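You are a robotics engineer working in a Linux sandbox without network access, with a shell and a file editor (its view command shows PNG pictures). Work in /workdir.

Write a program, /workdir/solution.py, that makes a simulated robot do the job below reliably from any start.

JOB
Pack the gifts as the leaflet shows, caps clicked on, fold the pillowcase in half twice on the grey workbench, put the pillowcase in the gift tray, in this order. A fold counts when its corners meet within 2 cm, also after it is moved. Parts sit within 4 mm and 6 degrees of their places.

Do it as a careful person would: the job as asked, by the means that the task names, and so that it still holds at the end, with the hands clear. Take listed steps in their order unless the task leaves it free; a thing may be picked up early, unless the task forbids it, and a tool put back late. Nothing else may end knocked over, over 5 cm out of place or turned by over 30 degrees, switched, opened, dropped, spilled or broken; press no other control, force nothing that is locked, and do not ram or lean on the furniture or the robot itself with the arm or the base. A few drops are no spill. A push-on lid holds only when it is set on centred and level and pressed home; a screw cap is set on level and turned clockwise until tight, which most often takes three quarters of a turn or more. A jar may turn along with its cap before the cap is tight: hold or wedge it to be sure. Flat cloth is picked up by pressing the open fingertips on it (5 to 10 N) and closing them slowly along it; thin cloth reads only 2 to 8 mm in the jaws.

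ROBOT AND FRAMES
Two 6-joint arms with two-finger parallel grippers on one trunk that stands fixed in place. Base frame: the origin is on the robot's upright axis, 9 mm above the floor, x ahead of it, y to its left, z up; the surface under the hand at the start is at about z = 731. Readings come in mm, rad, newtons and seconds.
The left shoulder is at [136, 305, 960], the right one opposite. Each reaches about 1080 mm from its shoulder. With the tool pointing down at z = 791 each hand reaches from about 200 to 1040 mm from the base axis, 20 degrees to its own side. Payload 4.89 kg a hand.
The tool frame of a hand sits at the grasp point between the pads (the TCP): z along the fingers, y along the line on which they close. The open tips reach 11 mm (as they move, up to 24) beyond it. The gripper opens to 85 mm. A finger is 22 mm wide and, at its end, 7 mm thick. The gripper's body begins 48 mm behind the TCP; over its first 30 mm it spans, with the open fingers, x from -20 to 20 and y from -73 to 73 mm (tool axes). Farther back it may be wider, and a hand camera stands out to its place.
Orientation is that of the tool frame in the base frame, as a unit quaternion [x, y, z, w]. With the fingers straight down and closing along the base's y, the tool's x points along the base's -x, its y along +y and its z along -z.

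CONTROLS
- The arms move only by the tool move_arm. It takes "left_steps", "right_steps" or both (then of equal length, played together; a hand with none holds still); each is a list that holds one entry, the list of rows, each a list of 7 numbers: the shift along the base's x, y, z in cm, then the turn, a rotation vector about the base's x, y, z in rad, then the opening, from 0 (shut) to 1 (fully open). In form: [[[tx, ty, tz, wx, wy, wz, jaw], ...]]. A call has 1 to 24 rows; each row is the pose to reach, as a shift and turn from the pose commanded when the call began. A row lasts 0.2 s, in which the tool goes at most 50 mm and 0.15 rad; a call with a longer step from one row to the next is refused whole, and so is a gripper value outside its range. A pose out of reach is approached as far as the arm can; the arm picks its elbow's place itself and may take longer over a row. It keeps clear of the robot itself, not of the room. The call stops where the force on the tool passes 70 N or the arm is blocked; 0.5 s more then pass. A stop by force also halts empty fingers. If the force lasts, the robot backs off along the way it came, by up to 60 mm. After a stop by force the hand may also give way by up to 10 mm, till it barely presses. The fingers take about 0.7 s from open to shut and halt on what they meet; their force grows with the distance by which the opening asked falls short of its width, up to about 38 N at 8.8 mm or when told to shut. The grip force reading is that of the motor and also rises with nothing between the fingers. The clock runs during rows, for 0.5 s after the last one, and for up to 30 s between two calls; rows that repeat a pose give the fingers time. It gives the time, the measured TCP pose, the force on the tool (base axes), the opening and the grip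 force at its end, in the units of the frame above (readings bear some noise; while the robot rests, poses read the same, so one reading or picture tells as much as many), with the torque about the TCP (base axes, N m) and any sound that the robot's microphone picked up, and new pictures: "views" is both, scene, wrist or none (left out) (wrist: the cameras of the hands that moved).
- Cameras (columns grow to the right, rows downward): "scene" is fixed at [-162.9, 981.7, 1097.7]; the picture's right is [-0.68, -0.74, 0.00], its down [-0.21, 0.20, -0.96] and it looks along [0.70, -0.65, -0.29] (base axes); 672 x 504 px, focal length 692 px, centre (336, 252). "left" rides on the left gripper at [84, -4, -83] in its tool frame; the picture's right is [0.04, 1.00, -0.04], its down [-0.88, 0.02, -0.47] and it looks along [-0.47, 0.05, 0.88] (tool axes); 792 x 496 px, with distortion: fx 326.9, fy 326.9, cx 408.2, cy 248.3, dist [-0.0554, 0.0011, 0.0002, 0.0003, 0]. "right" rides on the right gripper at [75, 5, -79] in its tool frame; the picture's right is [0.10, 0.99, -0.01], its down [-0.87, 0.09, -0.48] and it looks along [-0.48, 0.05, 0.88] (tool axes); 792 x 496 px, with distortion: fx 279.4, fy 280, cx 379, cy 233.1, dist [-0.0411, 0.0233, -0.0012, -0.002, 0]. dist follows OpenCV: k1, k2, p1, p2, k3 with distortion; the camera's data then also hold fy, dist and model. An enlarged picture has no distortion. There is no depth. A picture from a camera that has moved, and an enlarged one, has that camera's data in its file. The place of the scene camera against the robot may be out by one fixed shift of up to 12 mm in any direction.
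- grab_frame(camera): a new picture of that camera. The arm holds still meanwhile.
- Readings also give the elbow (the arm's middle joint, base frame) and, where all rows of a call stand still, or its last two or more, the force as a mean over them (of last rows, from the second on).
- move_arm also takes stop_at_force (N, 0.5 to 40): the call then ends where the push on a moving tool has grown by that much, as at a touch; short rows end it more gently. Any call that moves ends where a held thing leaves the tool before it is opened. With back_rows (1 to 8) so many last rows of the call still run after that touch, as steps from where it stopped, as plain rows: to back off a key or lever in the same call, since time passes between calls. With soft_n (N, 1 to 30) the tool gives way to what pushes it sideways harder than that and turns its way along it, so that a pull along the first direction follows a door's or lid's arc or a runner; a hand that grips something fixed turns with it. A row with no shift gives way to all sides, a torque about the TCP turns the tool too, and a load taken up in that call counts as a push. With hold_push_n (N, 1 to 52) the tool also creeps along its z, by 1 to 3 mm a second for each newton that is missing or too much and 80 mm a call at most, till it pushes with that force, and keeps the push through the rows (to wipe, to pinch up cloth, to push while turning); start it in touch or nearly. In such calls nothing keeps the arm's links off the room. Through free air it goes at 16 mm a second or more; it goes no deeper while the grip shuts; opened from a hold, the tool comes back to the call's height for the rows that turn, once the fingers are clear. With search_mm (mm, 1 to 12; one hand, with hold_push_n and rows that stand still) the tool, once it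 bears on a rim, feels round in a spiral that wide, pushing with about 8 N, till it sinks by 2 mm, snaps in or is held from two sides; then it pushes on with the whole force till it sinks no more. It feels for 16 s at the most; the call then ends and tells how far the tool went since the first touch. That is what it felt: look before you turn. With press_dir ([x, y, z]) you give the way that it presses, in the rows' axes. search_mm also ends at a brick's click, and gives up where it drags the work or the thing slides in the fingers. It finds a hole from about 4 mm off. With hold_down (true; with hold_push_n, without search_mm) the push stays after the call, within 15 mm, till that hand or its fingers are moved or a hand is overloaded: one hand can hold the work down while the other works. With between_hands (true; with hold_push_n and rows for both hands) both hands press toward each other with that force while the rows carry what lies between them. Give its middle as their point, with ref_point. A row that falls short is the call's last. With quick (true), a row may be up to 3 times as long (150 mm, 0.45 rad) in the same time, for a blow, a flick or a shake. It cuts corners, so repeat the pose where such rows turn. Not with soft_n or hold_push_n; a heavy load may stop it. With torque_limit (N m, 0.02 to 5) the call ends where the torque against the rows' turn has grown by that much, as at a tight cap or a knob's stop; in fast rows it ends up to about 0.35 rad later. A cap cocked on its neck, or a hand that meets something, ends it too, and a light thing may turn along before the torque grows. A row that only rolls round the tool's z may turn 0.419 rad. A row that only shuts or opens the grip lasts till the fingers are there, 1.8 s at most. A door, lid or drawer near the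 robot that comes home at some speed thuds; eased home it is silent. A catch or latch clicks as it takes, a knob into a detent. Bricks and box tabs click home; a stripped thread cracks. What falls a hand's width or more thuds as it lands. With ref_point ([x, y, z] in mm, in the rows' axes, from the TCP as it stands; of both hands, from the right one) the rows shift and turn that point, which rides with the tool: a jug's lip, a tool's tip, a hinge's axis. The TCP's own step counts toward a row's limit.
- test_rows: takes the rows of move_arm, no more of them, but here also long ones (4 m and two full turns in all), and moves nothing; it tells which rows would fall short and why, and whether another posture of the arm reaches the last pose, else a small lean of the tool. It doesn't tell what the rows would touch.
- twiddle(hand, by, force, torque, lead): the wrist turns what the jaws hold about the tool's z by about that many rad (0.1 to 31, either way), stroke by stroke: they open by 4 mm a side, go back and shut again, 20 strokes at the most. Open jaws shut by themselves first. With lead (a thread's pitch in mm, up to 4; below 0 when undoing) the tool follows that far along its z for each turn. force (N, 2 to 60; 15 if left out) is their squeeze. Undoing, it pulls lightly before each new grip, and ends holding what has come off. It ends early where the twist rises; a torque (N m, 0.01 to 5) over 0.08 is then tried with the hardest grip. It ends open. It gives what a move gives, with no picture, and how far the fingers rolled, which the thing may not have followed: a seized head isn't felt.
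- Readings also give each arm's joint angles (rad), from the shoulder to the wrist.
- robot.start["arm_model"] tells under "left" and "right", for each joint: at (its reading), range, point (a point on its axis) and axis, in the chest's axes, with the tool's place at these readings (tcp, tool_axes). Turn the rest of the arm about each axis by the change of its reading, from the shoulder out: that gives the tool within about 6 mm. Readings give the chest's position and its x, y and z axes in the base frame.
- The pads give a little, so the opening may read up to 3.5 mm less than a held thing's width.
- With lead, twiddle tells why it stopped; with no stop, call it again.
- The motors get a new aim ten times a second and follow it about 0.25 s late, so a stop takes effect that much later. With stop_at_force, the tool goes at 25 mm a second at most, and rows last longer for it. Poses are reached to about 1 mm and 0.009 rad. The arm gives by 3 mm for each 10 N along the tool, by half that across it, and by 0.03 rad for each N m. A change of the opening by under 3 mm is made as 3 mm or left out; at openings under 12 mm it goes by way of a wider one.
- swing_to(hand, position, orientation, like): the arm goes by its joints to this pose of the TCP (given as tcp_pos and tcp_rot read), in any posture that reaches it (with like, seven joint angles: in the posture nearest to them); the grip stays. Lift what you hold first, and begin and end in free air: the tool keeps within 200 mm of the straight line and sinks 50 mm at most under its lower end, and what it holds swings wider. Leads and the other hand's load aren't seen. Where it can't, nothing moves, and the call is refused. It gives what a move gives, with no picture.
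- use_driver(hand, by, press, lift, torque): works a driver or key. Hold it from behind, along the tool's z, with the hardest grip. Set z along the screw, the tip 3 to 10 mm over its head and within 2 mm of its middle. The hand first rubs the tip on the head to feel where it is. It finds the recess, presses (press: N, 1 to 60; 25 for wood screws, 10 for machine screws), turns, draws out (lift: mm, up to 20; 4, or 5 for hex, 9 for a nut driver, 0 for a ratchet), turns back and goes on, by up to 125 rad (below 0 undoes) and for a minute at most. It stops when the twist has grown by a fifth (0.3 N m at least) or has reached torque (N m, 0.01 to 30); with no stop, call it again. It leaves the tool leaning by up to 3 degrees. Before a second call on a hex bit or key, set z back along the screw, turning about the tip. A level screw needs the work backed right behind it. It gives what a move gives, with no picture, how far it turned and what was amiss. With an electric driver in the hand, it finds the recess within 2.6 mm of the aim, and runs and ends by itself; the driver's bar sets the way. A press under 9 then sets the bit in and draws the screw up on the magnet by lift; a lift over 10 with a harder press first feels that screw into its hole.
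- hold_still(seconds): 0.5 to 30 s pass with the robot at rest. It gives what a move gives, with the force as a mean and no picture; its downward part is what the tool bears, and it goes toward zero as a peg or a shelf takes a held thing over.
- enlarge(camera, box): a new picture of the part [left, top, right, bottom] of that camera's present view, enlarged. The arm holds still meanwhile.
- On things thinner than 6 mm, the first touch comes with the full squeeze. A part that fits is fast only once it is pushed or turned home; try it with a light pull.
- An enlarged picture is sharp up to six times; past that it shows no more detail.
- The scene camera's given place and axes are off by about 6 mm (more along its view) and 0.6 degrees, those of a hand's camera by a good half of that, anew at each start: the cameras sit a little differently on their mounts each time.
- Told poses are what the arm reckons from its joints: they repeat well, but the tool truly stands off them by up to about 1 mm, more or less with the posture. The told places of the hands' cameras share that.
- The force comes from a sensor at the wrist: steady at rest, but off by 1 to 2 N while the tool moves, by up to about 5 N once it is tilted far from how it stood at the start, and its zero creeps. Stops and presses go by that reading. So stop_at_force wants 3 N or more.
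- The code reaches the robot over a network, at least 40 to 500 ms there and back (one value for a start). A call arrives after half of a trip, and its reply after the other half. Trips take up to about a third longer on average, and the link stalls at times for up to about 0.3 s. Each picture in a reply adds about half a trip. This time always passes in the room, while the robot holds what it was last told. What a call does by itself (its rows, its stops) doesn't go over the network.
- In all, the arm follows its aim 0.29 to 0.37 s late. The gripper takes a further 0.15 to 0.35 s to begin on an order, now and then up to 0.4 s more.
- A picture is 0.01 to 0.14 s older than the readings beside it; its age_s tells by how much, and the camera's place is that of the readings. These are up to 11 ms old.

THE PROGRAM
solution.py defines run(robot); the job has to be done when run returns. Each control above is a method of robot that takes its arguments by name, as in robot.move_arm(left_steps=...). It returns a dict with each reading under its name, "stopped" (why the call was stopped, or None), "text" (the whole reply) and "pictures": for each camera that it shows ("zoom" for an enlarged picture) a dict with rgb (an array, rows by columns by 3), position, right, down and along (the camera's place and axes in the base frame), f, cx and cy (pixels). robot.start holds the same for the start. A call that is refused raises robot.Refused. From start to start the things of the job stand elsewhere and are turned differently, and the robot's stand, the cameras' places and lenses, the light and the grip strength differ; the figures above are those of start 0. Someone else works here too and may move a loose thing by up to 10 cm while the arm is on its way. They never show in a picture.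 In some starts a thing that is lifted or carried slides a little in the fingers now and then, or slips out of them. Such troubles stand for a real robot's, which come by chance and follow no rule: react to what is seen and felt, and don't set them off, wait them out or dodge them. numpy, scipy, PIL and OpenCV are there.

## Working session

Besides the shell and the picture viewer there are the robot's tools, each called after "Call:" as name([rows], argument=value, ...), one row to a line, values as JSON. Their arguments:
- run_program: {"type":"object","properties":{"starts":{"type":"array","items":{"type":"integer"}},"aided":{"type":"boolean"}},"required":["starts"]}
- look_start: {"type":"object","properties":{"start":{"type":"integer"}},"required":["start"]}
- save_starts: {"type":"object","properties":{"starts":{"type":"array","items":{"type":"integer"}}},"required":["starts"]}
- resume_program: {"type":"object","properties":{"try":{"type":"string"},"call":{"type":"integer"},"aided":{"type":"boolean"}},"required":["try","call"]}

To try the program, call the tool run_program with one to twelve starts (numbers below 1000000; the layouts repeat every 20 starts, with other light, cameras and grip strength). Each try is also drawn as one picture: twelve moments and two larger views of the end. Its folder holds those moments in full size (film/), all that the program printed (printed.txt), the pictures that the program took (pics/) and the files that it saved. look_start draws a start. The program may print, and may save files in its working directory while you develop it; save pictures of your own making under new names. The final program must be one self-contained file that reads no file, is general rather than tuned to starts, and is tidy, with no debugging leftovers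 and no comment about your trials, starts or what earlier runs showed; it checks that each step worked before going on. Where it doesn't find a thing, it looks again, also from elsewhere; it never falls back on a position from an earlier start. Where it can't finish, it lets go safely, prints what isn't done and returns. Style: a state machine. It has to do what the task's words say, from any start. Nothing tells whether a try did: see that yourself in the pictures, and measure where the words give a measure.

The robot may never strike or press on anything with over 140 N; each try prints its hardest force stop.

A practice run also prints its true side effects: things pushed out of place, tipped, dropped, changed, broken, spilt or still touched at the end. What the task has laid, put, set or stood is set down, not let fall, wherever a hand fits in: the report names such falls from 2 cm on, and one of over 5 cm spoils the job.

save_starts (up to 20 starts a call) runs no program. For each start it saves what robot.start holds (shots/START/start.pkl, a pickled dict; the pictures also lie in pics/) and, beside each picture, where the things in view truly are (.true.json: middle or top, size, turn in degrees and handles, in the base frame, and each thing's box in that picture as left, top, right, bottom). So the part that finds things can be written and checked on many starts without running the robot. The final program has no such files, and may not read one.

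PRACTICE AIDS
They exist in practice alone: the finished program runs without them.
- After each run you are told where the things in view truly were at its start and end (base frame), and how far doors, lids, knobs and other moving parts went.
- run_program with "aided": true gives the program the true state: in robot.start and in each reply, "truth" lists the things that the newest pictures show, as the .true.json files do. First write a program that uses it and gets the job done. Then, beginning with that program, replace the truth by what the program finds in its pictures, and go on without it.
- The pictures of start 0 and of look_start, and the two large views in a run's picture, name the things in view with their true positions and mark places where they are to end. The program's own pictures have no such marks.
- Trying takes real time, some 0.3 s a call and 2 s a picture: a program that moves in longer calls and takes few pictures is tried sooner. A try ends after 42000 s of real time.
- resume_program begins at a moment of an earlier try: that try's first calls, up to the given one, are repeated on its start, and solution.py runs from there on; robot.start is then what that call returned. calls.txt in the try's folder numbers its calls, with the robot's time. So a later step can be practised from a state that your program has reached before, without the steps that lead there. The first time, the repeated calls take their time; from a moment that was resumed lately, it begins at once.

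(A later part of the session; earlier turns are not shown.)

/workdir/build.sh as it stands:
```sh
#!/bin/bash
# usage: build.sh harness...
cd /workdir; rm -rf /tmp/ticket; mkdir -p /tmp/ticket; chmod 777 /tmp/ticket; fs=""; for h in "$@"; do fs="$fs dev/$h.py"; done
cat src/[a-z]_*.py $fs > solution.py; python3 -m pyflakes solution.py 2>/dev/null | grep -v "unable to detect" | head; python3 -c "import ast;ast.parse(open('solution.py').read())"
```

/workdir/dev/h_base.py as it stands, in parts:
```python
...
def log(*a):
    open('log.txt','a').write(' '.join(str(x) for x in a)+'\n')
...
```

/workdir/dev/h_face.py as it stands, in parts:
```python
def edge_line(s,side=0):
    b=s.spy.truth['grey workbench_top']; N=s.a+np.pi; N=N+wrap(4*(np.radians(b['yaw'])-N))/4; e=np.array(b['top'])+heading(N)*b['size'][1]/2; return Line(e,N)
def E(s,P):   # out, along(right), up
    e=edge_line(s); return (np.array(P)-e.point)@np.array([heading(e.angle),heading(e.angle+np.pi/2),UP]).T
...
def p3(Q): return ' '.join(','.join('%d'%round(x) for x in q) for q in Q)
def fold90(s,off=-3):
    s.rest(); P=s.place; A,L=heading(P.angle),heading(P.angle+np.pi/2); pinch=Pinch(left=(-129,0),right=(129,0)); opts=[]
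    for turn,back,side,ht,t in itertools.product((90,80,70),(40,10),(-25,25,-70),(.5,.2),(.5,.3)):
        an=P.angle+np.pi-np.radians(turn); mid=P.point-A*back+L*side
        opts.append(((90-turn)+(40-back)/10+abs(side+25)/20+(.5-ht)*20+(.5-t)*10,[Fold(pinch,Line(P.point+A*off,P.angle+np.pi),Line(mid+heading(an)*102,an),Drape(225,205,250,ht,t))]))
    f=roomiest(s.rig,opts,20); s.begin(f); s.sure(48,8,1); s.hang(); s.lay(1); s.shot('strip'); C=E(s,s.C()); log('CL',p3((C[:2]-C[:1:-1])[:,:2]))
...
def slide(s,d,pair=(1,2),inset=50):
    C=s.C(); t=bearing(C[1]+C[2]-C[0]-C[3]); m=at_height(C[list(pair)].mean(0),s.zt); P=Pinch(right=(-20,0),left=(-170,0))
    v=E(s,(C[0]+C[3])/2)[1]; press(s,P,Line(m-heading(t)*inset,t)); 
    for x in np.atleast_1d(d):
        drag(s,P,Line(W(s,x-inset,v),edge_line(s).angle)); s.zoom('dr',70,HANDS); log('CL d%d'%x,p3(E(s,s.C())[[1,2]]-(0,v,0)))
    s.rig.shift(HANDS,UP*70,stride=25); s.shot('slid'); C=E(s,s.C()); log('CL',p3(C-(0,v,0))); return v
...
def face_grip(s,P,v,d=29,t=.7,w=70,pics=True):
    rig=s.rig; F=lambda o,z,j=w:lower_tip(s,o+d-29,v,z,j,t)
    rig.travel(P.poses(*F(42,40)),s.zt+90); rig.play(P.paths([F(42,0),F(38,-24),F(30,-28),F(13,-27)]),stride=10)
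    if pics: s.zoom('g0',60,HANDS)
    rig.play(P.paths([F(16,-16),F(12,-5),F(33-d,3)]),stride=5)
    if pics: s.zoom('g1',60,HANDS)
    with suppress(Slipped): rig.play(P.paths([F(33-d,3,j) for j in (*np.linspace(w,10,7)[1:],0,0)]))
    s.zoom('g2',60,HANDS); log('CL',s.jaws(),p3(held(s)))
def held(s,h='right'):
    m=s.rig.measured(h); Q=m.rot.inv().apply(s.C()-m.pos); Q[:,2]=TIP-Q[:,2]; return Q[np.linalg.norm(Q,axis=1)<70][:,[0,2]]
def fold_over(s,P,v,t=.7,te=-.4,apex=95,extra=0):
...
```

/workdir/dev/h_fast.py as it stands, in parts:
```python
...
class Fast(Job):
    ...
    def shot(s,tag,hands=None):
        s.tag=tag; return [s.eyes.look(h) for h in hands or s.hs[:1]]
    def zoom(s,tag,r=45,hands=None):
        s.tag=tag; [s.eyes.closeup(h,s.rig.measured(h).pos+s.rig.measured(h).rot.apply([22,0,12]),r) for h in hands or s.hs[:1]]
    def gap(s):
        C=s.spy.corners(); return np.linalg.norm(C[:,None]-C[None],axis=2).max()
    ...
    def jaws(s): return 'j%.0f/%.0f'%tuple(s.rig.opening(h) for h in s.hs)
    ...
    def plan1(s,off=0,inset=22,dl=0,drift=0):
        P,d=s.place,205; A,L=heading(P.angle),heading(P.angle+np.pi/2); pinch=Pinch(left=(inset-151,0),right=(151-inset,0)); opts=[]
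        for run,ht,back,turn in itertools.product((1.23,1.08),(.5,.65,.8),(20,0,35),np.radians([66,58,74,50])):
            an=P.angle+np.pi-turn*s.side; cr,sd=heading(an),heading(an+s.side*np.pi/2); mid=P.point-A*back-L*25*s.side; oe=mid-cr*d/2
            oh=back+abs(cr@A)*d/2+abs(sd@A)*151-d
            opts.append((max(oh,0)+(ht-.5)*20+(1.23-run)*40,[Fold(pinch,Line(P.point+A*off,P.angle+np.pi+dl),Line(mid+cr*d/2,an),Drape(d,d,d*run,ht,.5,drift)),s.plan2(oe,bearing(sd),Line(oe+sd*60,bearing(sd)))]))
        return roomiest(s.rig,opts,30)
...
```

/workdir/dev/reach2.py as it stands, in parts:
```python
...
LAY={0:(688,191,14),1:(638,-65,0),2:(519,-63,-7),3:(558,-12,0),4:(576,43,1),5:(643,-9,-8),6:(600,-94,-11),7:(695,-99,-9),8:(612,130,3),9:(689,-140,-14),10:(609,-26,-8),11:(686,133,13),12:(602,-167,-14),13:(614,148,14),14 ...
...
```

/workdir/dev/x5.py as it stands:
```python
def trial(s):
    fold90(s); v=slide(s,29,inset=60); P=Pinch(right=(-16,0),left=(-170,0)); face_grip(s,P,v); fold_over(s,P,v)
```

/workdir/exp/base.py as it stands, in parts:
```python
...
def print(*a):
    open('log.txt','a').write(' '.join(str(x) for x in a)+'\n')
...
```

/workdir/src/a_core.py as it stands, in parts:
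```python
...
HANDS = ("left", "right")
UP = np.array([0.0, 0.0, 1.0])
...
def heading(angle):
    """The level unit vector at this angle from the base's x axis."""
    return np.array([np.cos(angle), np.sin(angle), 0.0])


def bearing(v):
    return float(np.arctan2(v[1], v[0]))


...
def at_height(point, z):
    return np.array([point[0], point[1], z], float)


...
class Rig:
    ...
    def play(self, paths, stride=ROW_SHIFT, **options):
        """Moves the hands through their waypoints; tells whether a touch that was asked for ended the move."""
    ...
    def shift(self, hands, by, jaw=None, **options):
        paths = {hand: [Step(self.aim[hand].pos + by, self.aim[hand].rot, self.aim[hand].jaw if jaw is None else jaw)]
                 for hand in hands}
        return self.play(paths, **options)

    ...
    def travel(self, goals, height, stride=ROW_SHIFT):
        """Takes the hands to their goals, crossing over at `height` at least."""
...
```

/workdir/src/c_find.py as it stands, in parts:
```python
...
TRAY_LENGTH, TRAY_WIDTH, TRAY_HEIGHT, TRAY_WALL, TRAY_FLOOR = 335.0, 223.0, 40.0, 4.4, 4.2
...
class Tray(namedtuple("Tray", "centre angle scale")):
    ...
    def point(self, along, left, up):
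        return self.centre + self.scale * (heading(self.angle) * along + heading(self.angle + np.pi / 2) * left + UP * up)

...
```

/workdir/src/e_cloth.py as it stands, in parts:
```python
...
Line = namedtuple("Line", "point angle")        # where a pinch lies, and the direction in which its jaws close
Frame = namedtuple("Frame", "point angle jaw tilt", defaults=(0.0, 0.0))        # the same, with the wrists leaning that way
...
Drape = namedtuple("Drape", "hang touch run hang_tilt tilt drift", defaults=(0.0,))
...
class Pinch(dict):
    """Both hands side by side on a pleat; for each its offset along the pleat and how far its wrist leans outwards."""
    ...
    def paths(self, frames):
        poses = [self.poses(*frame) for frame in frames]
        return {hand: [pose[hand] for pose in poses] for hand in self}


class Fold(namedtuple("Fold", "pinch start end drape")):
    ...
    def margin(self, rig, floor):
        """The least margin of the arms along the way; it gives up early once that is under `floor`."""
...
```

```bash
cd /workdir && cat src/b_view.py; cat cl.sh; cat dev/t10.py dev/reach2.py dev/reach7.py
```

```text
# ---------------------------------------------------------------- pictures

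PLAIN_FOCAL = 400.0             # a picture with a longer focal length (in pixels) is an enlarged one


class Chart:
    """A level grid of points: its columns run along `angle`, its rows to the left of that."""

    def __init__(self, centre, angle, size, cell):
        self.centre, self.angle, self.size, self.cell = np.array(centre, float), angle, size, cell
        self.axes = np.array([heading(angle), heading(angle + np.pi / 2)])
        self.shape = (int(size[1] / cell), int(size[0] / cell))
        self.middle = (np.array(self.shape[::-1]) - 1) / 2

    def raised(self, by):
        return Chart(self.centre + UP * by, self.angle, self.size, self.cell)

    def place(self, cells):
        return self.centre + (np.asarray(cells) - self.middle) * self.cell @ self.axes

    def cells(self, points):
        return (np.asarray(points) - self.centre) @ self.axes.T / self.cell + self.middle

    def points(self):
        return self.place(np.stack(np.meshgrid(np.arange(self.shape[1]), np.arange(self.shape[0])), -1))


def gripper_boxes(opening):
    """Boxes round the fingers and the gripper's body, as corners in the tool frame."""
    inner, tip = opening / 2, tip_reach(opening)
    boxes = [list(itertools.product((-38, 38), (-45, 45), (-100, -72)))]
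    for side in (-1, 1):
        boxes.append(list(itertools.product((-14, 14), (side * (inner - 3), side * (inner + 12)), (tip - 42, tip + 3))))
        boxes.append(list(itertools.product((-17, 17), (side * (inner - 1), side * (inner + 30)), (tip - 38,)))
                     + list(itertools.product((-22, 22), (side * 5, side * (inner + 36)), (-78,))))
    return np.array(boxes, float)


class Camera:
    """What is learnt about a hand's camera: the error (turn, shift) of its told place, and its colour cast."""

    def __init__(self):
        self.mount = np.zeros(6)
        self.cast = np.zeros(3, np.float32)


class View:
    """A picture of a hand's camera."""

    def __init__(self, picture, hand_pose, camera):
        self.rgb = np.ascontiguousarray(picture["rgb"])
        self.smooth = cv2.GaussianBlur(self.rgb.astype(np.float32), (0, 0), 0.8)
        self.picture, self.hand_pose, self.camera = picture, hand_pose, camera
        self.last_layer = (None, None)
        self.told_axes = Rotation.from_matrix([picture["right"], picture["down"], picture["along"]]).as_matrix()
        self.told_position = np.array(picture["position"], float)
        self.focal = np.array([picture["f"], picture.get("fy") or picture["f"]])
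        self.centre = np.array([picture["cx"], picture["cy"]])
        self.distortion = np.zeros(5) if picture.get("dist") is None else np.array(picture["dist"], float)
        self.free = np.full(self.rgb.shape[:2], 255, np.uint8)
        for box in gripper_boxes(hand_pose.jaw):
            self.cover(self.free, hand_pose.pos + hand_pose.rot.apply(box))

    @property
    def axes(self):
        return cv2.Rodrigues(self.camera.mount[:3])[0] @ self.told_axes

    @property
    def position(self):
        return self.told_position + self.camera.mount[3:] @ self.told_axes

    @cached_property
    def reduced(self):
        share = PLAIN_FOCAL / self.focal[0]
        (f, fy), (cx, cy) = self.focal * share, (self.centre + 0.5) * share - 0.5
        rgb = cv2.resize(self.rgb, None, fx=share, fy=share, interpolation=cv2.INTER_AREA)
        return View({**self.picture, "rgb": rgb, "f": f, "fy": fy, "cx": cx, "cy": cy}, self.hand_pose, self.camera)

    @property
    def coarse(self):
        """The same view with no more detail than a plain picture has."""
        return self.reduced if self.focal[0] > PLAIN_FOCAL else self

    def layer(self, colour):
        """A colour measure of the logarithms of red, green and blue, balanced so that the workbench is grey."""
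        if self.last_layer[0] is not colour:
            self.last_layer = colour, colour(*cv2.split(np.log(self.smooth + 12) - self.camera.cast))
        return self.last_layer[1]

    @cached_property
    def edge_field(self):
        """For each pixel the doubled angle of its edge's normal, as a vector that is long where the edge is clear."""
        x, y = (cv2.Sobel(self.smooth, cv2.CV_32F, k, 1 - k, scale=1 / 8) for k in (1, 0))
        xx, yy, xy = (x * x).sum(-1), (y * y).sum(-1), (x * y).sum(-1)
        return cv2.GaussianBlur(np.stack([xx - yy, 2 * xy], -1) / (xx + yy + 25)[..., None], (0, 0), 0.8)

    def project(self, points):
        local = (np.asarray(points) - self.position) @ self.axes.T
        flat = local[..., :2] / np.maximum(local[..., 2:], 1.0)
        x, y = flat[..., 0], flat[..., 1]
        k1, k2, p1, p2, k3 = self.distortion
        square = np.minimum(x * x + y * y, 4.0)
        radial = 1 + square * (k1 + square * (k2 + square * k3))
        bent = np.stack([x * radial + 2 * p1 * x * y + p2 * (square + 2 * x * x),
                         y * radial + 2 * p2 * x * y + p1 * (square + 2 * y * y)], -1)
        return np.clip(bent * self.focal + self.centre, -2e4, 2e4)

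    def local_rays(self, pixels):
        bent = (np.asarray(pixels, float).reshape(-1, 1, 2) - self.centre) / self.focal
        flat = cv2.undistortPointsIter(bent, np.eye(3), self.distortion, None, None, (cv2.TERM_CRITERIA_COUNT, 20, 0))
        rays = np.c_[flat[:, 0], np.ones(len(flat))]
        return rays / np.linalg.norm(rays, axis=1, keepdims=True)

    def on_level(self, pixels, height):
        """Where the rays through these pixels meet a level plane."""
        rays = self.local_rays(pixels) @ self.axes
        return self.position + rays * (height - self.position[2]) / np.minimum(rays[:, 2:], -1e-3)

    def cover(self, mask, points):
        """Blanks what the convex body with these corners hides."""
        cv2.fillConvexPoly(mask, cv2.convexHull(np.round(self.project(points)).astype(np.int32)), 0)

    def sample(self, points, layer=None):
        """The colours (or the values of another layer) at these points, and whether each is in plain view."""
        pixels = self.project(points)
        return lookup(self.rgb if layer is None else layer, pixels), lookup(self.free, pixels) == 255


class Eyes:
    """Takes pictures with the hands' cameras."""

    def __init__(self, rig):
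        self.rig = rig
        self.cameras = {hand: Camera() for hand in HANDS}
        self.first = {hand: (self.view(hand, rig.robot.start["pictures"][hand]), rig.measured(hand)) for hand in HANDS}

    def view(self, hand, picture):
        return View(picture, self.rig.measured(hand), self.cameras[hand])

    def look(self, hand):
        return self.view(hand, self.rig.robot.grab_frame(camera=hand)["pictures"][hand])

    def closeup(self, hand, point, radius):
        """An enlarged picture of what lies within `radius` of a point."""
        (view, then), now = self.first[hand], self.rig.measured(hand)
        point = then.pos + (then.rot * now.rot.inv()).apply(point - now.pos)
        size = np.array(view.free.shape[::-1]) - 1
        half = np.clip(radius * view.focal[0] / max((point - view.position) @ view.axes[2], 1.0), 40, size[1] / 2) * size / size[1]
        centre = np.clip(view.project(point), half, size - half)
        box = np.r_[centre - half, centre + half].round().astype(int).tolist()
        return self.view(hand, self.rig.robot.enlarge(camera=hand, box=box)["pictures"]["zoom"])


def viewpoint(point, yaw, pitch, distance):
    """The pose from which a hand's camera sees a point just clear of the fingers."""
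    rot = pointing_down(yaw, pitch)
    return Step(point - rot.apply(np.array([80.0, 0.0, -80.0]) + unit([-0.35, 0.0, 1.0]) * distance), rot, FULL_OPEN)


def lookup(image, pixels):
    """Bilinear samples of an image; zero outside it."""
    flat = np.asarray(pixels, np.float32).reshape(-1, 2)
    padded = np.resize(flat, (len(flat) // 1024 + 1, 1024, 2))
    values = cv2.remap(image, padded, None, cv2.INTER_LINEAR)
    return values.reshape(-1, *image.shape[2:])[:len(flat)].reshape(*pixels.shape[:-1], *image.shape[2:])


def crossing(origin_a, rays_a, origin_b, rays_b):
    """For pairs of rays: the points where they pass each other, and the angles by which they miss."""
    normal = np.cross(rays_a, rays_b)
    size = np.maximum((normal ** 2).sum(-1, keepdims=True), 1e-12)
    base = origin_b - origin_a
    far_a = (np.cross(base, rays_b) * normal).sum(-1, keepdims=True) / size
    far_b = (np.cross(base, rays_a) * normal).sum(-1, keepdims=True) / size
    miss = (base * normal).sum(-1, keepdims=True) / np.sqrt(size) / np.maximum(np.hypot(far_a, far_b), 1.0)
    return (origin_a + rays_a * far_a + origin_b + rays_b * far_b) / 2, miss[..., 0]


def landmarks(view, chart, strips=4):
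    """Rays and descriptors of distinct spots, found in the picture as laid flat on the chart, strip by strip."""
    grey_levels = cv2.cvtColor(view.rgb, cv2.COLOR_RGB2GRAY)
    length, width = chart.size[0], chart.size[1] / strips
    places, looks = [], []
    for offset in (np.arange(strips) - (strips - 1) / 2) * width:
        strip = Chart(chart.centre + chart.axes[1] * offset, chart.angle, (length, width + 30), 1.3)
        flat, seen = view.sample(strip.points(), grey_levels)
        spots, descriptors = cv2.SIFT_create(500, contrastThreshold=0.015).detectAndCompute(
            cv2.createCLAHE(2.0, (6, 3)).apply(flat), cv2.erode(seen.astype(np.uint8), np.ones((23, 23)), borderValue=0))
        places += [strip.place(spot.pt) for spot in spots]
        looks += list(descriptors) if spots else []
    return (view.local_rays(view.project(places)), np.array(looks)) if len(places) > 1 else (None, None)


def calibrate(views, cameras, chart):
    """Corrects the cameras' mounts till the rays to common landmarks meet."""
    marks = [landmarks(view, chart) for view in views]
    pairs = []
    for (a, (rays_a, looks_a)), (b, (rays_b, looks_b)) in itertools.combinations(zip(views, marks), 2):
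        if looks_a is None or looks_b is None or np.linalg.norm(a.position - b.position) < 60:
            continue
        found = np.array([(best.queryIdx, best.trainIdx) for best, second in cv2.BFMatcher().knnMatch(looks_a, looks_b, 2)
                          if best.distance < 0.75 * second.distance], int).reshape(-1, 2)
        rays_a, rays_b = rays_a[found[:, 0]], rays_b[found[:, 1]]
        points, miss = crossing(a.position, rays_a @ a.axes, b.position, rays_b @ b.axes)
        good = (abs(miss) < 0.03) & (points[:, 2] > -60) & (points[:, 2] < chart.centre[2] + 200)
        pairs.append((a, rays_a[good], b, rays_b[good]))

    def misfit(values):
        for camera, change in zip(cameras, values.reshape(-1, 6)):
            camera.mount = change * np.repeat([0.005, 3.0], 3)
        misses = [crossing(a.position, rays_a @ a.axes, b.position, rays_b @ b.axes)[1] for a, rays_a, b, rays_b in pairs]
        return np.concatenate([miss / 0.001 for miss in misses] + [values])

    values = np.zeros(6 * len(cameras))
    for tolerance in (5.0, 1.0):
        values = least_squares(misfit, values, loss="cauchy", f_scale=tolerance, max_nfev=30).x
    misfit(values)


def balance(views, camera, chart):
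    """Takes the commonest colour on the chart for the grey of the workbench."""
    colours = []
    for view in views:
        colour, seen = view.sample(chart.points(), view.smooth)
        colours.append(colour[seen & (colour.max(-1) < 235) & (colour.min(-1) > 50)])
    tints = np.log(np.concatenate(colours) + 12)
    tints -= tints[:, 1:2]
    cast = np.zeros(3)
    for width in (0.2, 0.12, 0.07, 0.05, 0.05):
        cast = np.average(tints, 0, np.exp(-((tints - cast) ** 2).sum(1) / width ** 2) + 1e-9)
    camera.cast = cast.astype(np.float32)


def edge_normals(view, points, tangents):
    """Where edge points lie in the picture, the normals there, and the pixels per mm."""
    pixels = view.project(points)
    along = view.project(points + tangents * 0.5) - pixels
    normals = along[..., ::-1] * (1, -1) / np.maximum(np.linalg.norm(along, axis=-1, keepdims=True), 1e-9)
    return pixels, normals, view.focal[0] / np.maximum((points - view.position) @ view.axes[2], 1.0)


def nearest_edges(view, points, tangents, reach, colour=None):
    """Searches across predicted edges; gives the pixels found, their normals, pixels per mm, and their clarity (0 to 1).

    With `colour`, only edges count that have more of it to the left of their tangent.
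    """
    pixels, normals, zoom = edge_normals(view, points, tangents)
    span = max(reach * np.median(zoom), 2.0)
    offsets = np.arange(-np.ceil(span) - 1.5, np.ceil(span) + 2, 0.5)
    lines = pixels[:, None] + offsets[:, None] * normals[:, None]
    beside = normals[:, None, ::-1] * (1, -1)
    values = np.mean([lookup(view.layer(colour) if colour else view.smooth, lines + beside * side) for side in (-1, 0, 1)], axis=0)
    slope = (values[:, 4:] - values[:, :-4]) / 2
    slope = np.maximum(slope * 200, 0) if colour else np.linalg.norm(slope, axis=-1)
    left, here, right = slope[:, :-2], slope[:, 1:-1], slope[:, 2:]
    offsets = offsets[3:-3]
    merit = np.sqrt(here) * ((here >= left) & (here >= right)) * np.exp(-(offsets / span) ** 2)
    best = np.arange(len(points)), merit.argmax(1)
    shift = offsets[best[1]] + 0.25 * (left - right)[best] / np.minimum((left - 2 * here + right)[best], -1e-6)
    clarity = np.clip(here[best] / 4 - 0.5, 0, 1) * (merit[best] > 0) * (lookup(view.free, lines[:, [0, -1]]).min(1) == 255)
    return pixels + shift[:, None] * normals, normals, zoom, clarity


def fit_edges(views, outline, values, reaches, spread=np.inf, visible=None, colour=None, slack=1.2):
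    """Fits a model to the edges in the pictures; gives its values and the share of its outline that lies on an edge.

    outline(values, eye) gives points and tangents, visible(values, eye, points) which of them can be seen;
    `spread` tells how far each value is expected to lie from its first guess.
    """
    guess = values = np.array(values, float)
    for reach in (*reaches, None):
        found = []
        for view in views:
            points, tangents = outline(values, view.position)
            used = view.sample(points)[1] & (visible(values, view.position, points) if visible else True)
            if used.any():
                found.append((view, used, *nearest_edges(view, points[used], tangents[used], reach or reaches[-1], colour)))
        if not found:
            return values, 0.0

        def gaps(trial):
            return np.concatenate([((view.project(outline(trial, view.position)[0][used]) - pixels) * normals).sum(-1) / zoom
                                   for view, used, pixels, normals, zoom, _ in found])

        clarity = np.concatenate([item[-1] for item in found])
        gap = gaps(values)
        if reach is None:
            return values, float(np.sum(clarity * np.exp(-(gap / slack) ** 2)) / max(len(gap), 25 * min(len(views), 3)))
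        slopes = np.stack([(gaps(values + 1e-3 * change) - gap) / 1e-3 for change in np.eye(len(values))], 1)
        stiffness = np.diag(np.ones(len(values)) / np.square(spread) + 1e-6)
        step = np.zeros(len(values))
        for tolerance in reach * np.array([1, 0.5, 0.3, 0.25]):
            weighted = slopes.T * clarity / (1 + ((gap + slopes @ step) / tolerance) ** 2)
            step = np.linalg.solve(weighted @ slopes + stiffness, stiffness @ (guess - values) - weighted @ gap)
        values = values + step
#!/bin/bash
cd /workdir; for d in runs/$1_start*; do echo "${d##*start}: $(grep -h '^CL' $d/log.txt | sed 's/^CL //' | tr '\n' '|')"; done
import sys; sys.path.insert(0,'dev')
from pk import *
run=sys.argv[1]; tags=sys.argv[2].split(','); I=[]
for st in sys.argv[3:]:
    d,V=loadrun(f'{run}_start{st}')
    for t in tags:
        t,*n=t.split('#'); t,*h=t.split(':'); W=[v for v in V if v.x['tag']==t and v.x['hand'][0]==(h or 'r')[0]]; n=int(n[0]) if n else 0
        if len(W)<=n: I.append(np.zeros((10,10,3),np.uint8)); continue
        v=W[n]; im=v.rgb[...,::-1]
        im=(im[:,120:672] if v.x['zoom'] else im[80:440,190:590]).astype(np.float32); lo,hi=np.percentile(im,[2,99]); im=np.clip((im-lo)/(hi-lo),0,1)*255
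        im=cv2.resize(im.astype(np.uint8),(400,360),interpolation=cv2.INTER_AREA); cv2.putText(im,f"{st} {t}",(5,22),0,.7,(0,255,0),2); I.append(im)
c=len(tags) if 2<len(tags)<7 else 5 if len(tags)==10 else 4
sheet(I,c,min(1,1800/400/c))
import pickle,json,glob,sys
src=''.join(open(f).read() for f in sorted(glob.glob('/workdir/src/[a-z]_*.py'))); exec(src)
np.set_printoptions(precision=0,suppress=True,linewidth=200)
class R: pass
def load(k):
    r=R(); r.start=pickle.load(open(f'/workdir/shots/{k}/start.pkl','rb')); T={}
    for f in glob.glob(f'/workdir/shots/{k}/pics/*.true.json'):
        d=json.load(open(f)); d=d if isinstance(d,list) else d.get('things') or list(d.values())[0]
        for t in d: T[t['name']+('_top' if 'top' in t else '')]=t
    return Rig(r),T
LAY={0:(688,191,14),1:(638,-65,0),2:(519,-63,-7),3:(558,-12,0),4:(576,43,1),5:(643,-9,-8),6:(600,-94,-11),7:(695,-99,-9),8:(612,130,3),9:(689,-140,-14),10:(609,-26,-8),11:(686,133,13),12:(602,-167,-14),13:(614,148,14),14:(692,160,14),15:(627,47,-6),16:(607,-11,-10),17:(603,79,8),18:(545,12,1),19:(576,67,5)}
r=R(); r.start=pickle.load(open('/workdir/shots/0/start.pkl','rb')); rig=Rig(r)
if __name__=='__main__':
  for splay in (0,.25,.45):
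    P=Pinch({'right':(-30,1),'left':(-155,-1)},splay); print('splay',splay)
    rows={}
    for k,(x,y,a) in LAY.items():
        a=np.radians(a); c=np.array([x,y,735.]); A,L=heading(a),heading(a+np.pi/2); N=a+np.pi
        tr=c-A*17-L*368
        def m(fr):
            p=P.poses(*fr); return [rig.spare_reach(h,p[h]) for h in p]+[min(rig.arm_gap(p),99)]
        for tl in (.3,.5):
            rows.setdefault(f'end{tl}',[]).append(min(m((tr-L*97-A*55+UP*18,N,0,tl))))
            rows.setdefault(f'beg{tl}',[]).append(min(m((tr-L*97+A*35+UP*180,N,0,tl))))
        for tl in (.5,.7):
            b=max((min(m((c-A*240+L*(d-97)-UP*10,N,0,tl))),d) for d in range(-100,121,20))
            rows.setdefault(f'edge{tl}',[]).append(b[0]); rows.setdefault(f'  d{tl}',[]).append(b[1])
    for n,v in rows.items(): print('%-8s'%n,' '.join('%4d'%q for q in v))
from reach2 import *
for k,(x,y,a) in LAY.items():
    a=np.radians(a); c=np.array([x,y,735.]); A,L=heading(a),heading(a+np.pi/2); out=[]
    pinch=Pinch(left=(-129,0),right=(129,0))
    for sd in (1,-1):
        best=(-999,)
        for turn in (90,80,70):
            for back,side,ht,t in itertools.product((50,20,-10),(-25,25,-70),(.5,.2,0),(.5,.3)):
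                an=a+np.pi-np.radians(turn)*sd; mid=c-A*back+L*side
                f=Fold(pinch,Line(c,a+np.pi),Line(mid+heading(an)*102,an),Drape(205,205,250,ht,t)); m=f.margin(rig,best[0])
                if m>best[0]: best=(round(m),turn,back,side,ht,t)
                if best[0]>15: break
            if best[0]>5: break
        out.append(best)
    for t in np.arange(1.0,0,-.05):
        ok=[side for side in range(-220,101,20) if rig.margin(Pinch(right=(-15,0),left=(-170,0)).poses(c-A*(221-5)+L*side-UP*15,a+np.pi,40,t))>3]
        if len(ok)>5: out.append('%.2f %d..%d'%(t,ok[0],ok[-1])); break
    print(k,out)
```

```bash
cd /workdir && ./cl.sh 049; ./cl.sh 050; grep -n "^TRAY\|^INSERT\|^STANDING\|^CRUISE" src/*.py; sed -n 1,140p src/c_find.py
```

```text
1: -9,-1 -9,-2|d20 16,-3,0 25,-1,2|d30 23,-3,-8 32,-1,-10|-274,8,1 23,-3,-9 32,-1,-11 -265,10,3|
3: -7,-2 -10,-2|d25 18,-2,-5 28,0,-7|d35 23,-2,-14 30,1,-18|d45 18,-2,-28 27,1,-32|-261,2,1 17,-2,-29 24,1,-34 -251,4,3|
1: -9,-1 -9,-1|d29 20,0,-7 30,1,-10|-277,0,1 21,0,-7 30,1,-10 -268,1,3|j2/4 9,21 9,33|mv0,0|f2 9,3,6 -4,4,1 11,2,2 G15 z33|
3: -8,-1 -9,-1|d29 20,0,-8 29,1,-10|-277,0,1 21,0,-8 29,1,-10 -269,2,3|j3/3 11,19 10,30|mv0,0|f2 5,3,6 -7,3,0 9,1,2 G16 z28|
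src/c_find.py:58:TRAY_LENGTH, TRAY_WIDTH, TRAY_HEIGHT, TRAY_WALL, TRAY_FLOOR = 335.0, 223.0, 40.0, 4.4, 4.2
src/c_find.py:59:INSERT_FRONT, INSERT_TOP, HOLE_ROW, HOLE_PITCH, HOLE_PLAY = 85.0, 23.0, 126.0, 71.6, 0.9
src/d_grip.py:9:CRUISE = 175.0                  # at this height an empty hand passes over all the gifts
src/f_pack.py:30:STANDING_TRAY = np.array([10, 10, 0.001, 10, 0.001])        # a tray of known size can only shift and turn on the bench


# ---------------------------------------------------------------- finding the tray and the gifts

def ramp(values, low, high):
    return np.clip((values - low) / (high - low), 0, 1)


def blue(r, g, b):
    return ramp(np.minimum(b - g, 1.5 * (g - r)), 0.04, 0.14)


def bluish(r, g, b):
    return b - r


def purple(r, g, b):
    return ramp(np.minimum(b - 0.3 * g - 0.7 * r, 2 * (r - g)), 0.1, 0.22)


def green(r, g, b):
    return ramp(np.minimum(g - r, g - b), 0.04, 0.14)


def brown(r, g, b):
    return ramp(np.minimum(r - g - 0.15, g - b + 0.05), 0.13, 0.26)


def yellow(r, g, b):
    return ramp(np.minimum(g - b - 1.6 * (r - g), g - b + 2 * (r - g)), 0.05, 0.25)


def grey(r, g, b):
    """Where the picture is blown out, it may be grey or not."""
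    return ramp(np.hypot(r - g, b - g), 0.13, 0.07) * np.where(g > np.log(245), 0.45, 1).astype(np.float32)


def wooden(r, g, b):
    return ramp(np.minimum(g - b, 2 * (r - g) + 0.1), 0.06, 0.16)


def white(r, g, b):
    least = np.minimum(np.minimum(r, g), b)
    return ramp(least - ndimage.uniform_filter(least, 75), 0.0, 0.25) * ramp(np.hypot(r - g, b - g), 0.25, 0.12)


# A profile lists (radius, height) from the foot up, for a set of scale 1.
# `bright` tells at which height the colour shows best, for the part standing and lying.
Kind = namedtuple("Kind", "name profile colour bright")
OIL = Kind("lavender oil bottle", ((15.5, 0), (15.6, 25), (15.6, 46.5), (15.5, 53), (9.3, 59.7), (9.2, 80)), brown, (53, 12))
JAR = Kind("sleep balm jar", ((24.5, 0), (24.5, 20), (24.5, 33.7), (24.3, 36), (20.5, 36.1), (19.6, 44.8)), green, (36, 12))
MIST = Kind("pillow mist bottle", ((18.5, 0), (18.6, 27), (18.6, 57), (18.5, 72), (9.3, 82), (9.2, 90), (6.5, 90.2), (6.3, 104)),
            purple, (68, 68))
LID = Kind("balm lid", ((24.5, 0), (24.5, 15.4)), yellow, (13, 8))
CAP = Kind("white spray cap", ((12.5, 0), (12.5, 27.2)), white, (27, 14))
GIFTS, CAPS = (OIL, JAR, MIST), (LID, CAP)

TRAY_LENGTH, TRAY_WIDTH, TRAY_HEIGHT, TRAY_WALL, TRAY_FLOOR = 335.0, 223.0, 40.0, 4.4, 4.2
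INSERT_FRONT, INSERT_TOP, HOLE_ROW, HOLE_PITCH, HOLE_PLAY = 85.0, 23.0, 126.0, 71.6, 0.9
BOARD = 8.0


def mosaic(views, chart, colour):
    """The mean over the pictures of how much each point of a chart has this colour."""
    samples = [view.coarse.sample(chart.points(), view.coarse.layer(colour)) for view in views]
    return (sum(value * seen for value, seen in samples) / (sum(seen for _, seen in samples) + 0.5)).astype(np.float32)


def largest_patch(mask):
    labels, count = ndimage.label(mask)
    return labels == 1 + np.argmax(np.bincount(labels.ravel(), minlength=2)[1:])


class Bench:
    """The workbench as the pictures show it: its extent, its bare places and the wooden board on it."""

    def __init__(self, views, chart):
        self.chart = chart
        bare = largest_patch(ndimage.binary_opening(mosaic(views, chart, grey) > 0.6, iterations=2))
        self.hull = cv2.convexHull(np.argwhere(bare)[:, ::-1].astype(np.float32))
        self.room = (ndimage.distance_transform_edt(bare) * chart.cell).astype(np.float32)
        wood = ndimage.binary_opening(mosaic(views, chart.raised(BOARD), wooden) > 0.5, iterations=4)
        self.board = np.reshape([point for point in chart.raised(BOARD).points()[wood] if self.inside(point) > 0], (-1, 3))

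    def inside(self, point):
        """How far a point lies within the bench's edges."""
        return cv2.pointPolygonTest(self.hull, self.chart.cells(point).tolist(), True) * self.chart.cell

    def bare_round(self, points):
        return lookup(self.room, self.chart.cells(points))


def ring(centre, radius, first, second, count):
    """Points and tangents of a circle in the plane of two unit vectors."""
    angles = (np.arange(count)[:, None] + 0.5) * 2 * np.pi / count
    return centre + radius * (np.cos(angles) * first + np.sin(angles) * second), np.cos(angles) * second - np.sin(angles) * first


def stretch(start, end, count):
    """Points and tangents of a straight edge."""
    return start + (np.arange(count)[:, None] + 0.5) / count * (end - start), np.tile(unit(end - start), (count, 1))


def joined(edges):
    return tuple(np.concatenate(column) for column in zip(*edges))


class Tray(namedtuple("Tray", "centre angle scale")):
    """The gift tray; its centre is at the level of the workbench, and its holes lie towards `angle`."""

    def point(self, along, left, up):
        return self.centre + self.scale * (heading(self.angle) * along + heading(self.angle + np.pi / 2) * left + UP * up)

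    def corners(self, up=TRAY_HEIGHT):
        return np.array([self.point(a * TRAY_LENGTH / 2, b * TRAY_WIDTH / 2, up) for a, b in ((1, 1), (-1, 1), (-1, -1), (1, -1))])

    def outside(self, points):
        """How far points lie outside the walls, seen from above; below zero within them."""
        return np.maximum(abs((points - self.centre) @ heading(self.angle)) - self.scale * TRAY_LENGTH / 2,
                          abs((points - self.centre) @ heading(self.angle + np.pi / 2)) - self.scale * TRAY_WIDTH / 2)

    def rim(self, count=16):
        corners = self.corners()
        return joined(stretch(corners[k - 1], corners[k], count) for k in range(4))

    def outline(self):
        """The rim and the feet of the inner walls, all with the blue to their left."""
        near, side = TRAY_WALL - TRAY_LENGTH / 2, TRAY_WIDTH / 2 - TRAY_WALL
        feet = [[self.point(a, b, TRAY_FLOOR) for a, b in ((60, side), (near, side), (near, -side), (60, -side))],
                [self.point(a, b, INSERT_TOP) for a, b in ((INSERT_FRONT, -side), (-near, -side), (-near, side), (INSERT_FRONT, side))]]
        return joined([self.rim()] + [stretch(end, start, 10) for line in feet for start, end in zip(line, line[1:])])

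    def hole(self, slot, kind):
        """The mouth of a hole (slot -1, 0 or 1) that suits this gift, as a part without height."""
        radius = kind.profile[0][0] + HOLE_PLAY
        return Part(kind._replace(profile=((radius, 0), (radius, 0.01))), self.scale, self.point(HOLE_ROW, slot * HOLE_PITCH, INSERT_TOP), UP)

    def covers(self, point):
        return self.outside(point) < 0 and (point - self.centre) @ heading(self.angle) > INSERT_FRONT * self.scale
```

```bash
cd /workdir && cat > dev/reach8.py <<'EOF'
from reach2 import *
# margins for the turn of the stack, the second face grip and the lay in the tray
for k,(x,y,a) in LAY.items():
    a=np.radians(a); c=np.array([x,y,735.]); A,L=heading(a),heading(a+np.pi/2); N=a+np.pi; out=[]
    W=lambda o,v,z=0:c-A*(221+o)-L*v+UP*z
    v0=90
    for sp in (0,.15,.3):
        # stack frame: corner K, u towards nose, w towards crease 1
        def poses(K,ang,z):
            u,w=heading(ang),heading(ang-np.pi/2); r,l=K+u*35+w*58,K+u*115+w*165; d=np.linalg.norm(l-r)
            return Pinch(right=(0,sp),left=(-d,sp)).poses(r+UP*z,bearing(r-l)-np.pi/2)
        out.append([round(rig.margin(poses(W(-273+302*s,v0-25*s),N-np.pi/2*s,z))) for s,z in ((0,0),(0,100),(.5,0),(1,0),(1,100))])
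    for sp in (0,.15):
        P=Pinch(right=(-16,0),left=(-139,sp))
        out.append([round(rig.margin(P.poses(W(o,v0-25,z),N,40,.7))) for o,z in ((5,-15),(25,40),(25,100),(-100,240))])
    tr=c-A*17-L*368
    for sp in (0,.15,.3):
        P=Pinch(right=(-16,0),left=(-139,sp))
        out.append([round(rig.margin(P.poses(tr-L*70+A*o+UP*z,N,0,t))) for o,z,t in ((85,240,.5),(85,240,.3),(-70,15,.2),(-70,110,.2))])
    print(k,*out)
EOF
cd dev && python3 reach8.py
```

```text
0 [35, 35, 45, 10, 10] [43, 32, 79, 68, 68] [34, 23, 113, 113, 113] [34, 34, 34, 34] [26, 18, 18, 51] [33, 21, 32, 32] [51, 51, 51, 51] [68, 68, 68, 68]
1 [32, 32, 45, 25, 25] [79, 79, 79, 79, 79] [113, 113, 113, 113, 113] [26, 34, 34, 34] [10, 51, 51, 51] [-100, -100, 14, 14] [-100, -100, 42, 42] [11, -100, 68, 68]
2 [43, 43, 45, 21, 21] [79, 79, 79, 78, 78] [113, 113, 113, 89, 91] [14, -100, 34, 34] [9, -100, 48, 51] [21, 5, -100, -100] [49, 37, -100, -100] [68, 67, -100, -100]
3 [41, 41, 45, 24, 24] [79, 79, 79, 79, 79] [113, 113, 113, 113, 113] [34, 34, 34, 34] [14, 51, 51, 51] [28, 7, 18, 18] [51, 40, 46, 46] [68, 68, 68, 68]
4 [43, 43, 45, 15, 15] [79, 79, 79, 72, 72] [113, 113, 113, 113, 113] [34, 34, 34, 34] [4, 11, 11, 51] [32, 32, 30, 30] [51, 51, 51, 51] [68, 68, 68, 68]
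5 [43, 43, 45, 1, 1] [79, 79, 79, 60, 60] [113, 113, 113, 113, 113] [22, 34, 34, 34] [12, 42, 42, 51] [27, -100, 32, 32] [51, 17, 51, 51] [68, 42, 68, 68]
6 [42, 42, 45, 10, 10] [79, 79, 79, 69, 69] [113, 113, 113, 113, 113] [24, 34, 34, 34] [-100, 51, 51, 51] [-100, -100, 18, 18] [18, -100, 46, 46] [43, 10, 51, 51]
7 [40, 40, 45, 8, 8] [79, 79, 79, 67, 67] [113, 113, 113, 113, 113] [34, 34, 34, 34] [51, 51, 51, 51] [-100, -100, 14, 4] [-100, -100, 43, 34] [-100, -100, 68, 62]
8 [43, 43, 45, 1, 1] [79, 79, 79, 60, 60] [113, 113, 113, 113, 113] [4, -100, -100, 34] [-100, -100, -100, 43] [34, 34, 34, 34] [51, 51, 51, 51] [68, 68, 68, 68]
9 [41, 41, 45, 3, 3] [79, 79, 79, 63, 63] [113, 113, 113, 113, 113] [34, 34, 34, 34] [51, 51, 51, 51] [-100, -100, 6, -100] [-100, -100, 34, 26] [-100, -100, 59, 52]
10 [43, 43, 45, 6, 6] [79, 79, 79, 64, 64] [113, 113, 113, 113, 113] [20, 34, 34, 34] [-100, 39, 39, 51] [31, -100, 30, 30] [51, 23, 51, 51] [68, 50, 68, 68]
11 [31, 31, 45, 18, 18] [79, 70, 79, 76, 76] [72, 59, 113, 113, 113] [34, 34, 34, 34] [31, 51, 51, 51] [24, -100, 30, 30] [51, 21, 51, 51] [68, 51, 68, 68]
12 [41, 41, 45, 13, 13] [79, 79, 79, 72, 72] [113, 113, 113, 89, 89] [25, 34, 34, 34] [2, 51, 51, 51] [-100, -100, 4, 4] [-100, -100, 32, 32] [-100, -100, 51, 51]
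13 [35, 35, 45, 21, 21] [79, 79, 79, 77, 77] [113, 107, 113, 113, 113] [26, 34, 34, 34] [13, 13, 13, 51] [32, 32, 30, 30] [51, 51, 51, 51] [68, 68, 68, 68]
14 [32, 32, 45, 16, 16] [60, 47, 79, 73, 73] [49, 37, 113, 113, 113] [34, 34, 34, 34] [37, 44, 44, 51] [32, -100, 31, 31] [51, 30, 51, 51] [68, 59, 68, 68]
15 [44, 44, 45, -3, -3] [79, 79, 79, 57, 57] [113, 113, 113, 113, 113] [11, 25, 25, 34] [-100, -100, -100, 51] [34, 34, 34, 34] [51, 51, 51, 51] [68, 68, 68, 68]
16 [44, 44, 45, 0, 0] [79, 79, 79, 59, 59] [113, 113, 113, 113, 113] [13, 34, 34, 34] [-100, 16, 16, 51] [33, 15, 32, 32] [51, 43, 51, 51] [68, 68, 59, 59]
17 [39, 39, 45, 22, 22] [79, 79, 79, 78, 78] [113, 113, 113, 113, 113] [34, 34, 34, 34] [12, 32, 32, 51] [31, 26, 29, 29] [51, 51, 51, 51] [68, 68, 68, 68]
18 [42, 42, 45, 23, 23] [79, 79, 79, 79, 79] [113, 113, 113, 113, 113] [34, 34, 34, 34] [15, 32, 32, 51] [29, 30, 21, 21] [51, 51, 49, 49] [68, 68, 68, 68]
19 [42, 42, 45, 19, 19] [79, 79, 79, 76, 76] [113, 113, 113, 113, 113] [34, 34, 34, 34] [10, 14, 14, 51] [31, 31, 29, 29] [51, 51, 51, 51] [68, 68, 68, 68]
```

```bash
cd /workdir && python3 - <<'EOF'
s=open('dev/h_face.py').read()
s=s.replace("def fold90(s,off=-3):","def fold90(s,off=-3,drift=0,dl=0):").replace("Line(P.point+A*off,P.angle+np.pi)","Line(P.point+A*off,P.angle+np.pi+dl)").replace("Drape(225,205,250,ht,t)","Drape(205,205,250,ht,t,drift)")
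s+='''
def rel(s,tag):
    C=E(s,s.C()); log('CL',tag,p3((C[[1,2,3]]-C[0])),'G%.0f'%s.gap())
def turn_stack(s,v,d=29,sp=.12,F=3):
    rig=s.rig; N=edge_line(s).angle; K0=at_height(s.C().mean(0),s.zt); K1=W(s,d,v)
    def poses(k,z,pivot=(75,111)):
        ang=N-np.pi/2*min(k/.75,1); ax=lambda a:np.array([heading(a),heading(a-np.pi/2)])
        c0,c1=K0+pivot@ax(N),K1+pivot@ax(N-np.pi/2); K=c0+(c1-c0)*k**1.5-pivot@ax(ang)
        r,l=K+(35,58)@ax(ang),K+(112,165)@ax(ang)
        return Pinch(right=(0,sp),left=(-np.linalg.norm(l-r),sp)).poses(r+UP*z,bearing(r-l)-np.pi/2)
    rig.travel(poses(0,50),s.zt+100); rig.play({h:[p] for h,p in poses(0,10).items()},stride=12)
    rig.play({h:[rig.aim[h]]*6 for h in HANDS},hold_push_n=F); s.shot('t0',HANDS); rel(s,'pr')
    rig.play({h:[poses(k,0)[h]._replace(pos=at_height(poses(k,0)[h].pos,rig.aim[h].pos[2])) for k in np.linspace(0,1,24)[1:]] for h in HANDS},hold_push_n=F)
    s.shot('t1',HANDS); rig.shift(HANDS,UP*70,stride=25); s.shot('t2',HANDS); log('CL @',p3([E(s,s.C()).mean(0)-(0,v,0)])); rel(s,'tu')
def carry(s,v,t=.7,wall=55,a=16,b=139):
    rig=s.rig; tr=s.tray; N=edge_line(s).angle; T=tr.angle+np.pi; A=heading(tr.angle)
    end=tr.point(TRAY_WALL-TRAY_LENGTH/2,0,TRAY_FLOOR)+A*wall-heading(tr.angle+np.pi/2)*70; beg=end+A*(248*tr.scale-wall-40)
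    P=Pinch(right=(-a,0),left=(-b,0)); best=None
    for ht,te in itertools.product((.5,.6,.7,.8,.9,.35),(.2,.3,.4,.1,0,-.1)):
        m=min(rig.margin(P.poses(*f)) for f in (Frame(beg+UP*235,T,0,ht),Frame(end+UP*12,T,0,te),Frame(end+UP*100,T,0,te)))
        sc=min(m,15)-abs(ht-.5)*10-abs(te-.2)*20
        if best is None or sc>best[0]: best=(sc,ht,te)
    _,ht,te=best
    rig.play(P.paths([Frame(W(s,o,v,z),N,0,t) for o,z in ((0,30),(-25,110),(-70,190),(-100,240))]),stride=25); s.zoom('h0',70,HANDS)
    rig.play(P.paths([Frame(beg+UP*235-A*30,T,0,ht),Frame(beg+UP*200,T,0,ht)]),stride=25); s.shot('h1',HANDS); log('CL',s.jaws(),p3(held(s)),ht,te)
    fr=[Frame(beg+UP*190+(end+UP*12-beg-UP*190)*k,T,0,ht+(te-ht)*k) for k in np.linspace(0,1,17)]
    rig.play(P.paths(fr[:-2]),stride=25); rig.play(P.paths(fr[-2:]),stride=8,stop_at_force=8); s.zoom('l0',70,HANDS)
    rig.play(P.paths([Frame(end-A*k+UP*z,T,28,te) for k,z in ((0,15),(0,15),(0,15),(3,22),(6,32),(6,45),(3,70),(0,110))]))
    s.shot('l1',HANDS); rel(s,'tray'); log('CL x%.2f z%d'%(tr.scale,s.spy.truth['pillowcase']['top_z']-s.zt))
'''
open('dev/h_face.py','w').write(s)
open('dev/x5.py','w').write('''def trial(s):
    dr=(40,-40,0,20)[s.i%4]; log('CL dr',dr); fold90(s,drift=dr); v=slide(s,29,inset=60); P=Pinch(right=(-16,0),left=(-170,0)); face_grip(s,P,v,pics=False); fold_over(s,P,v,extra=-4)
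    v-=25; turn_stack(s,v,d=27); face_grip(s,Pinch(right=(-16,0),left=(-139,0)),v); carry(s,v)
''')
EOF
./build.sh h_base h_fast h_face x5
```

```text
(no output)
```

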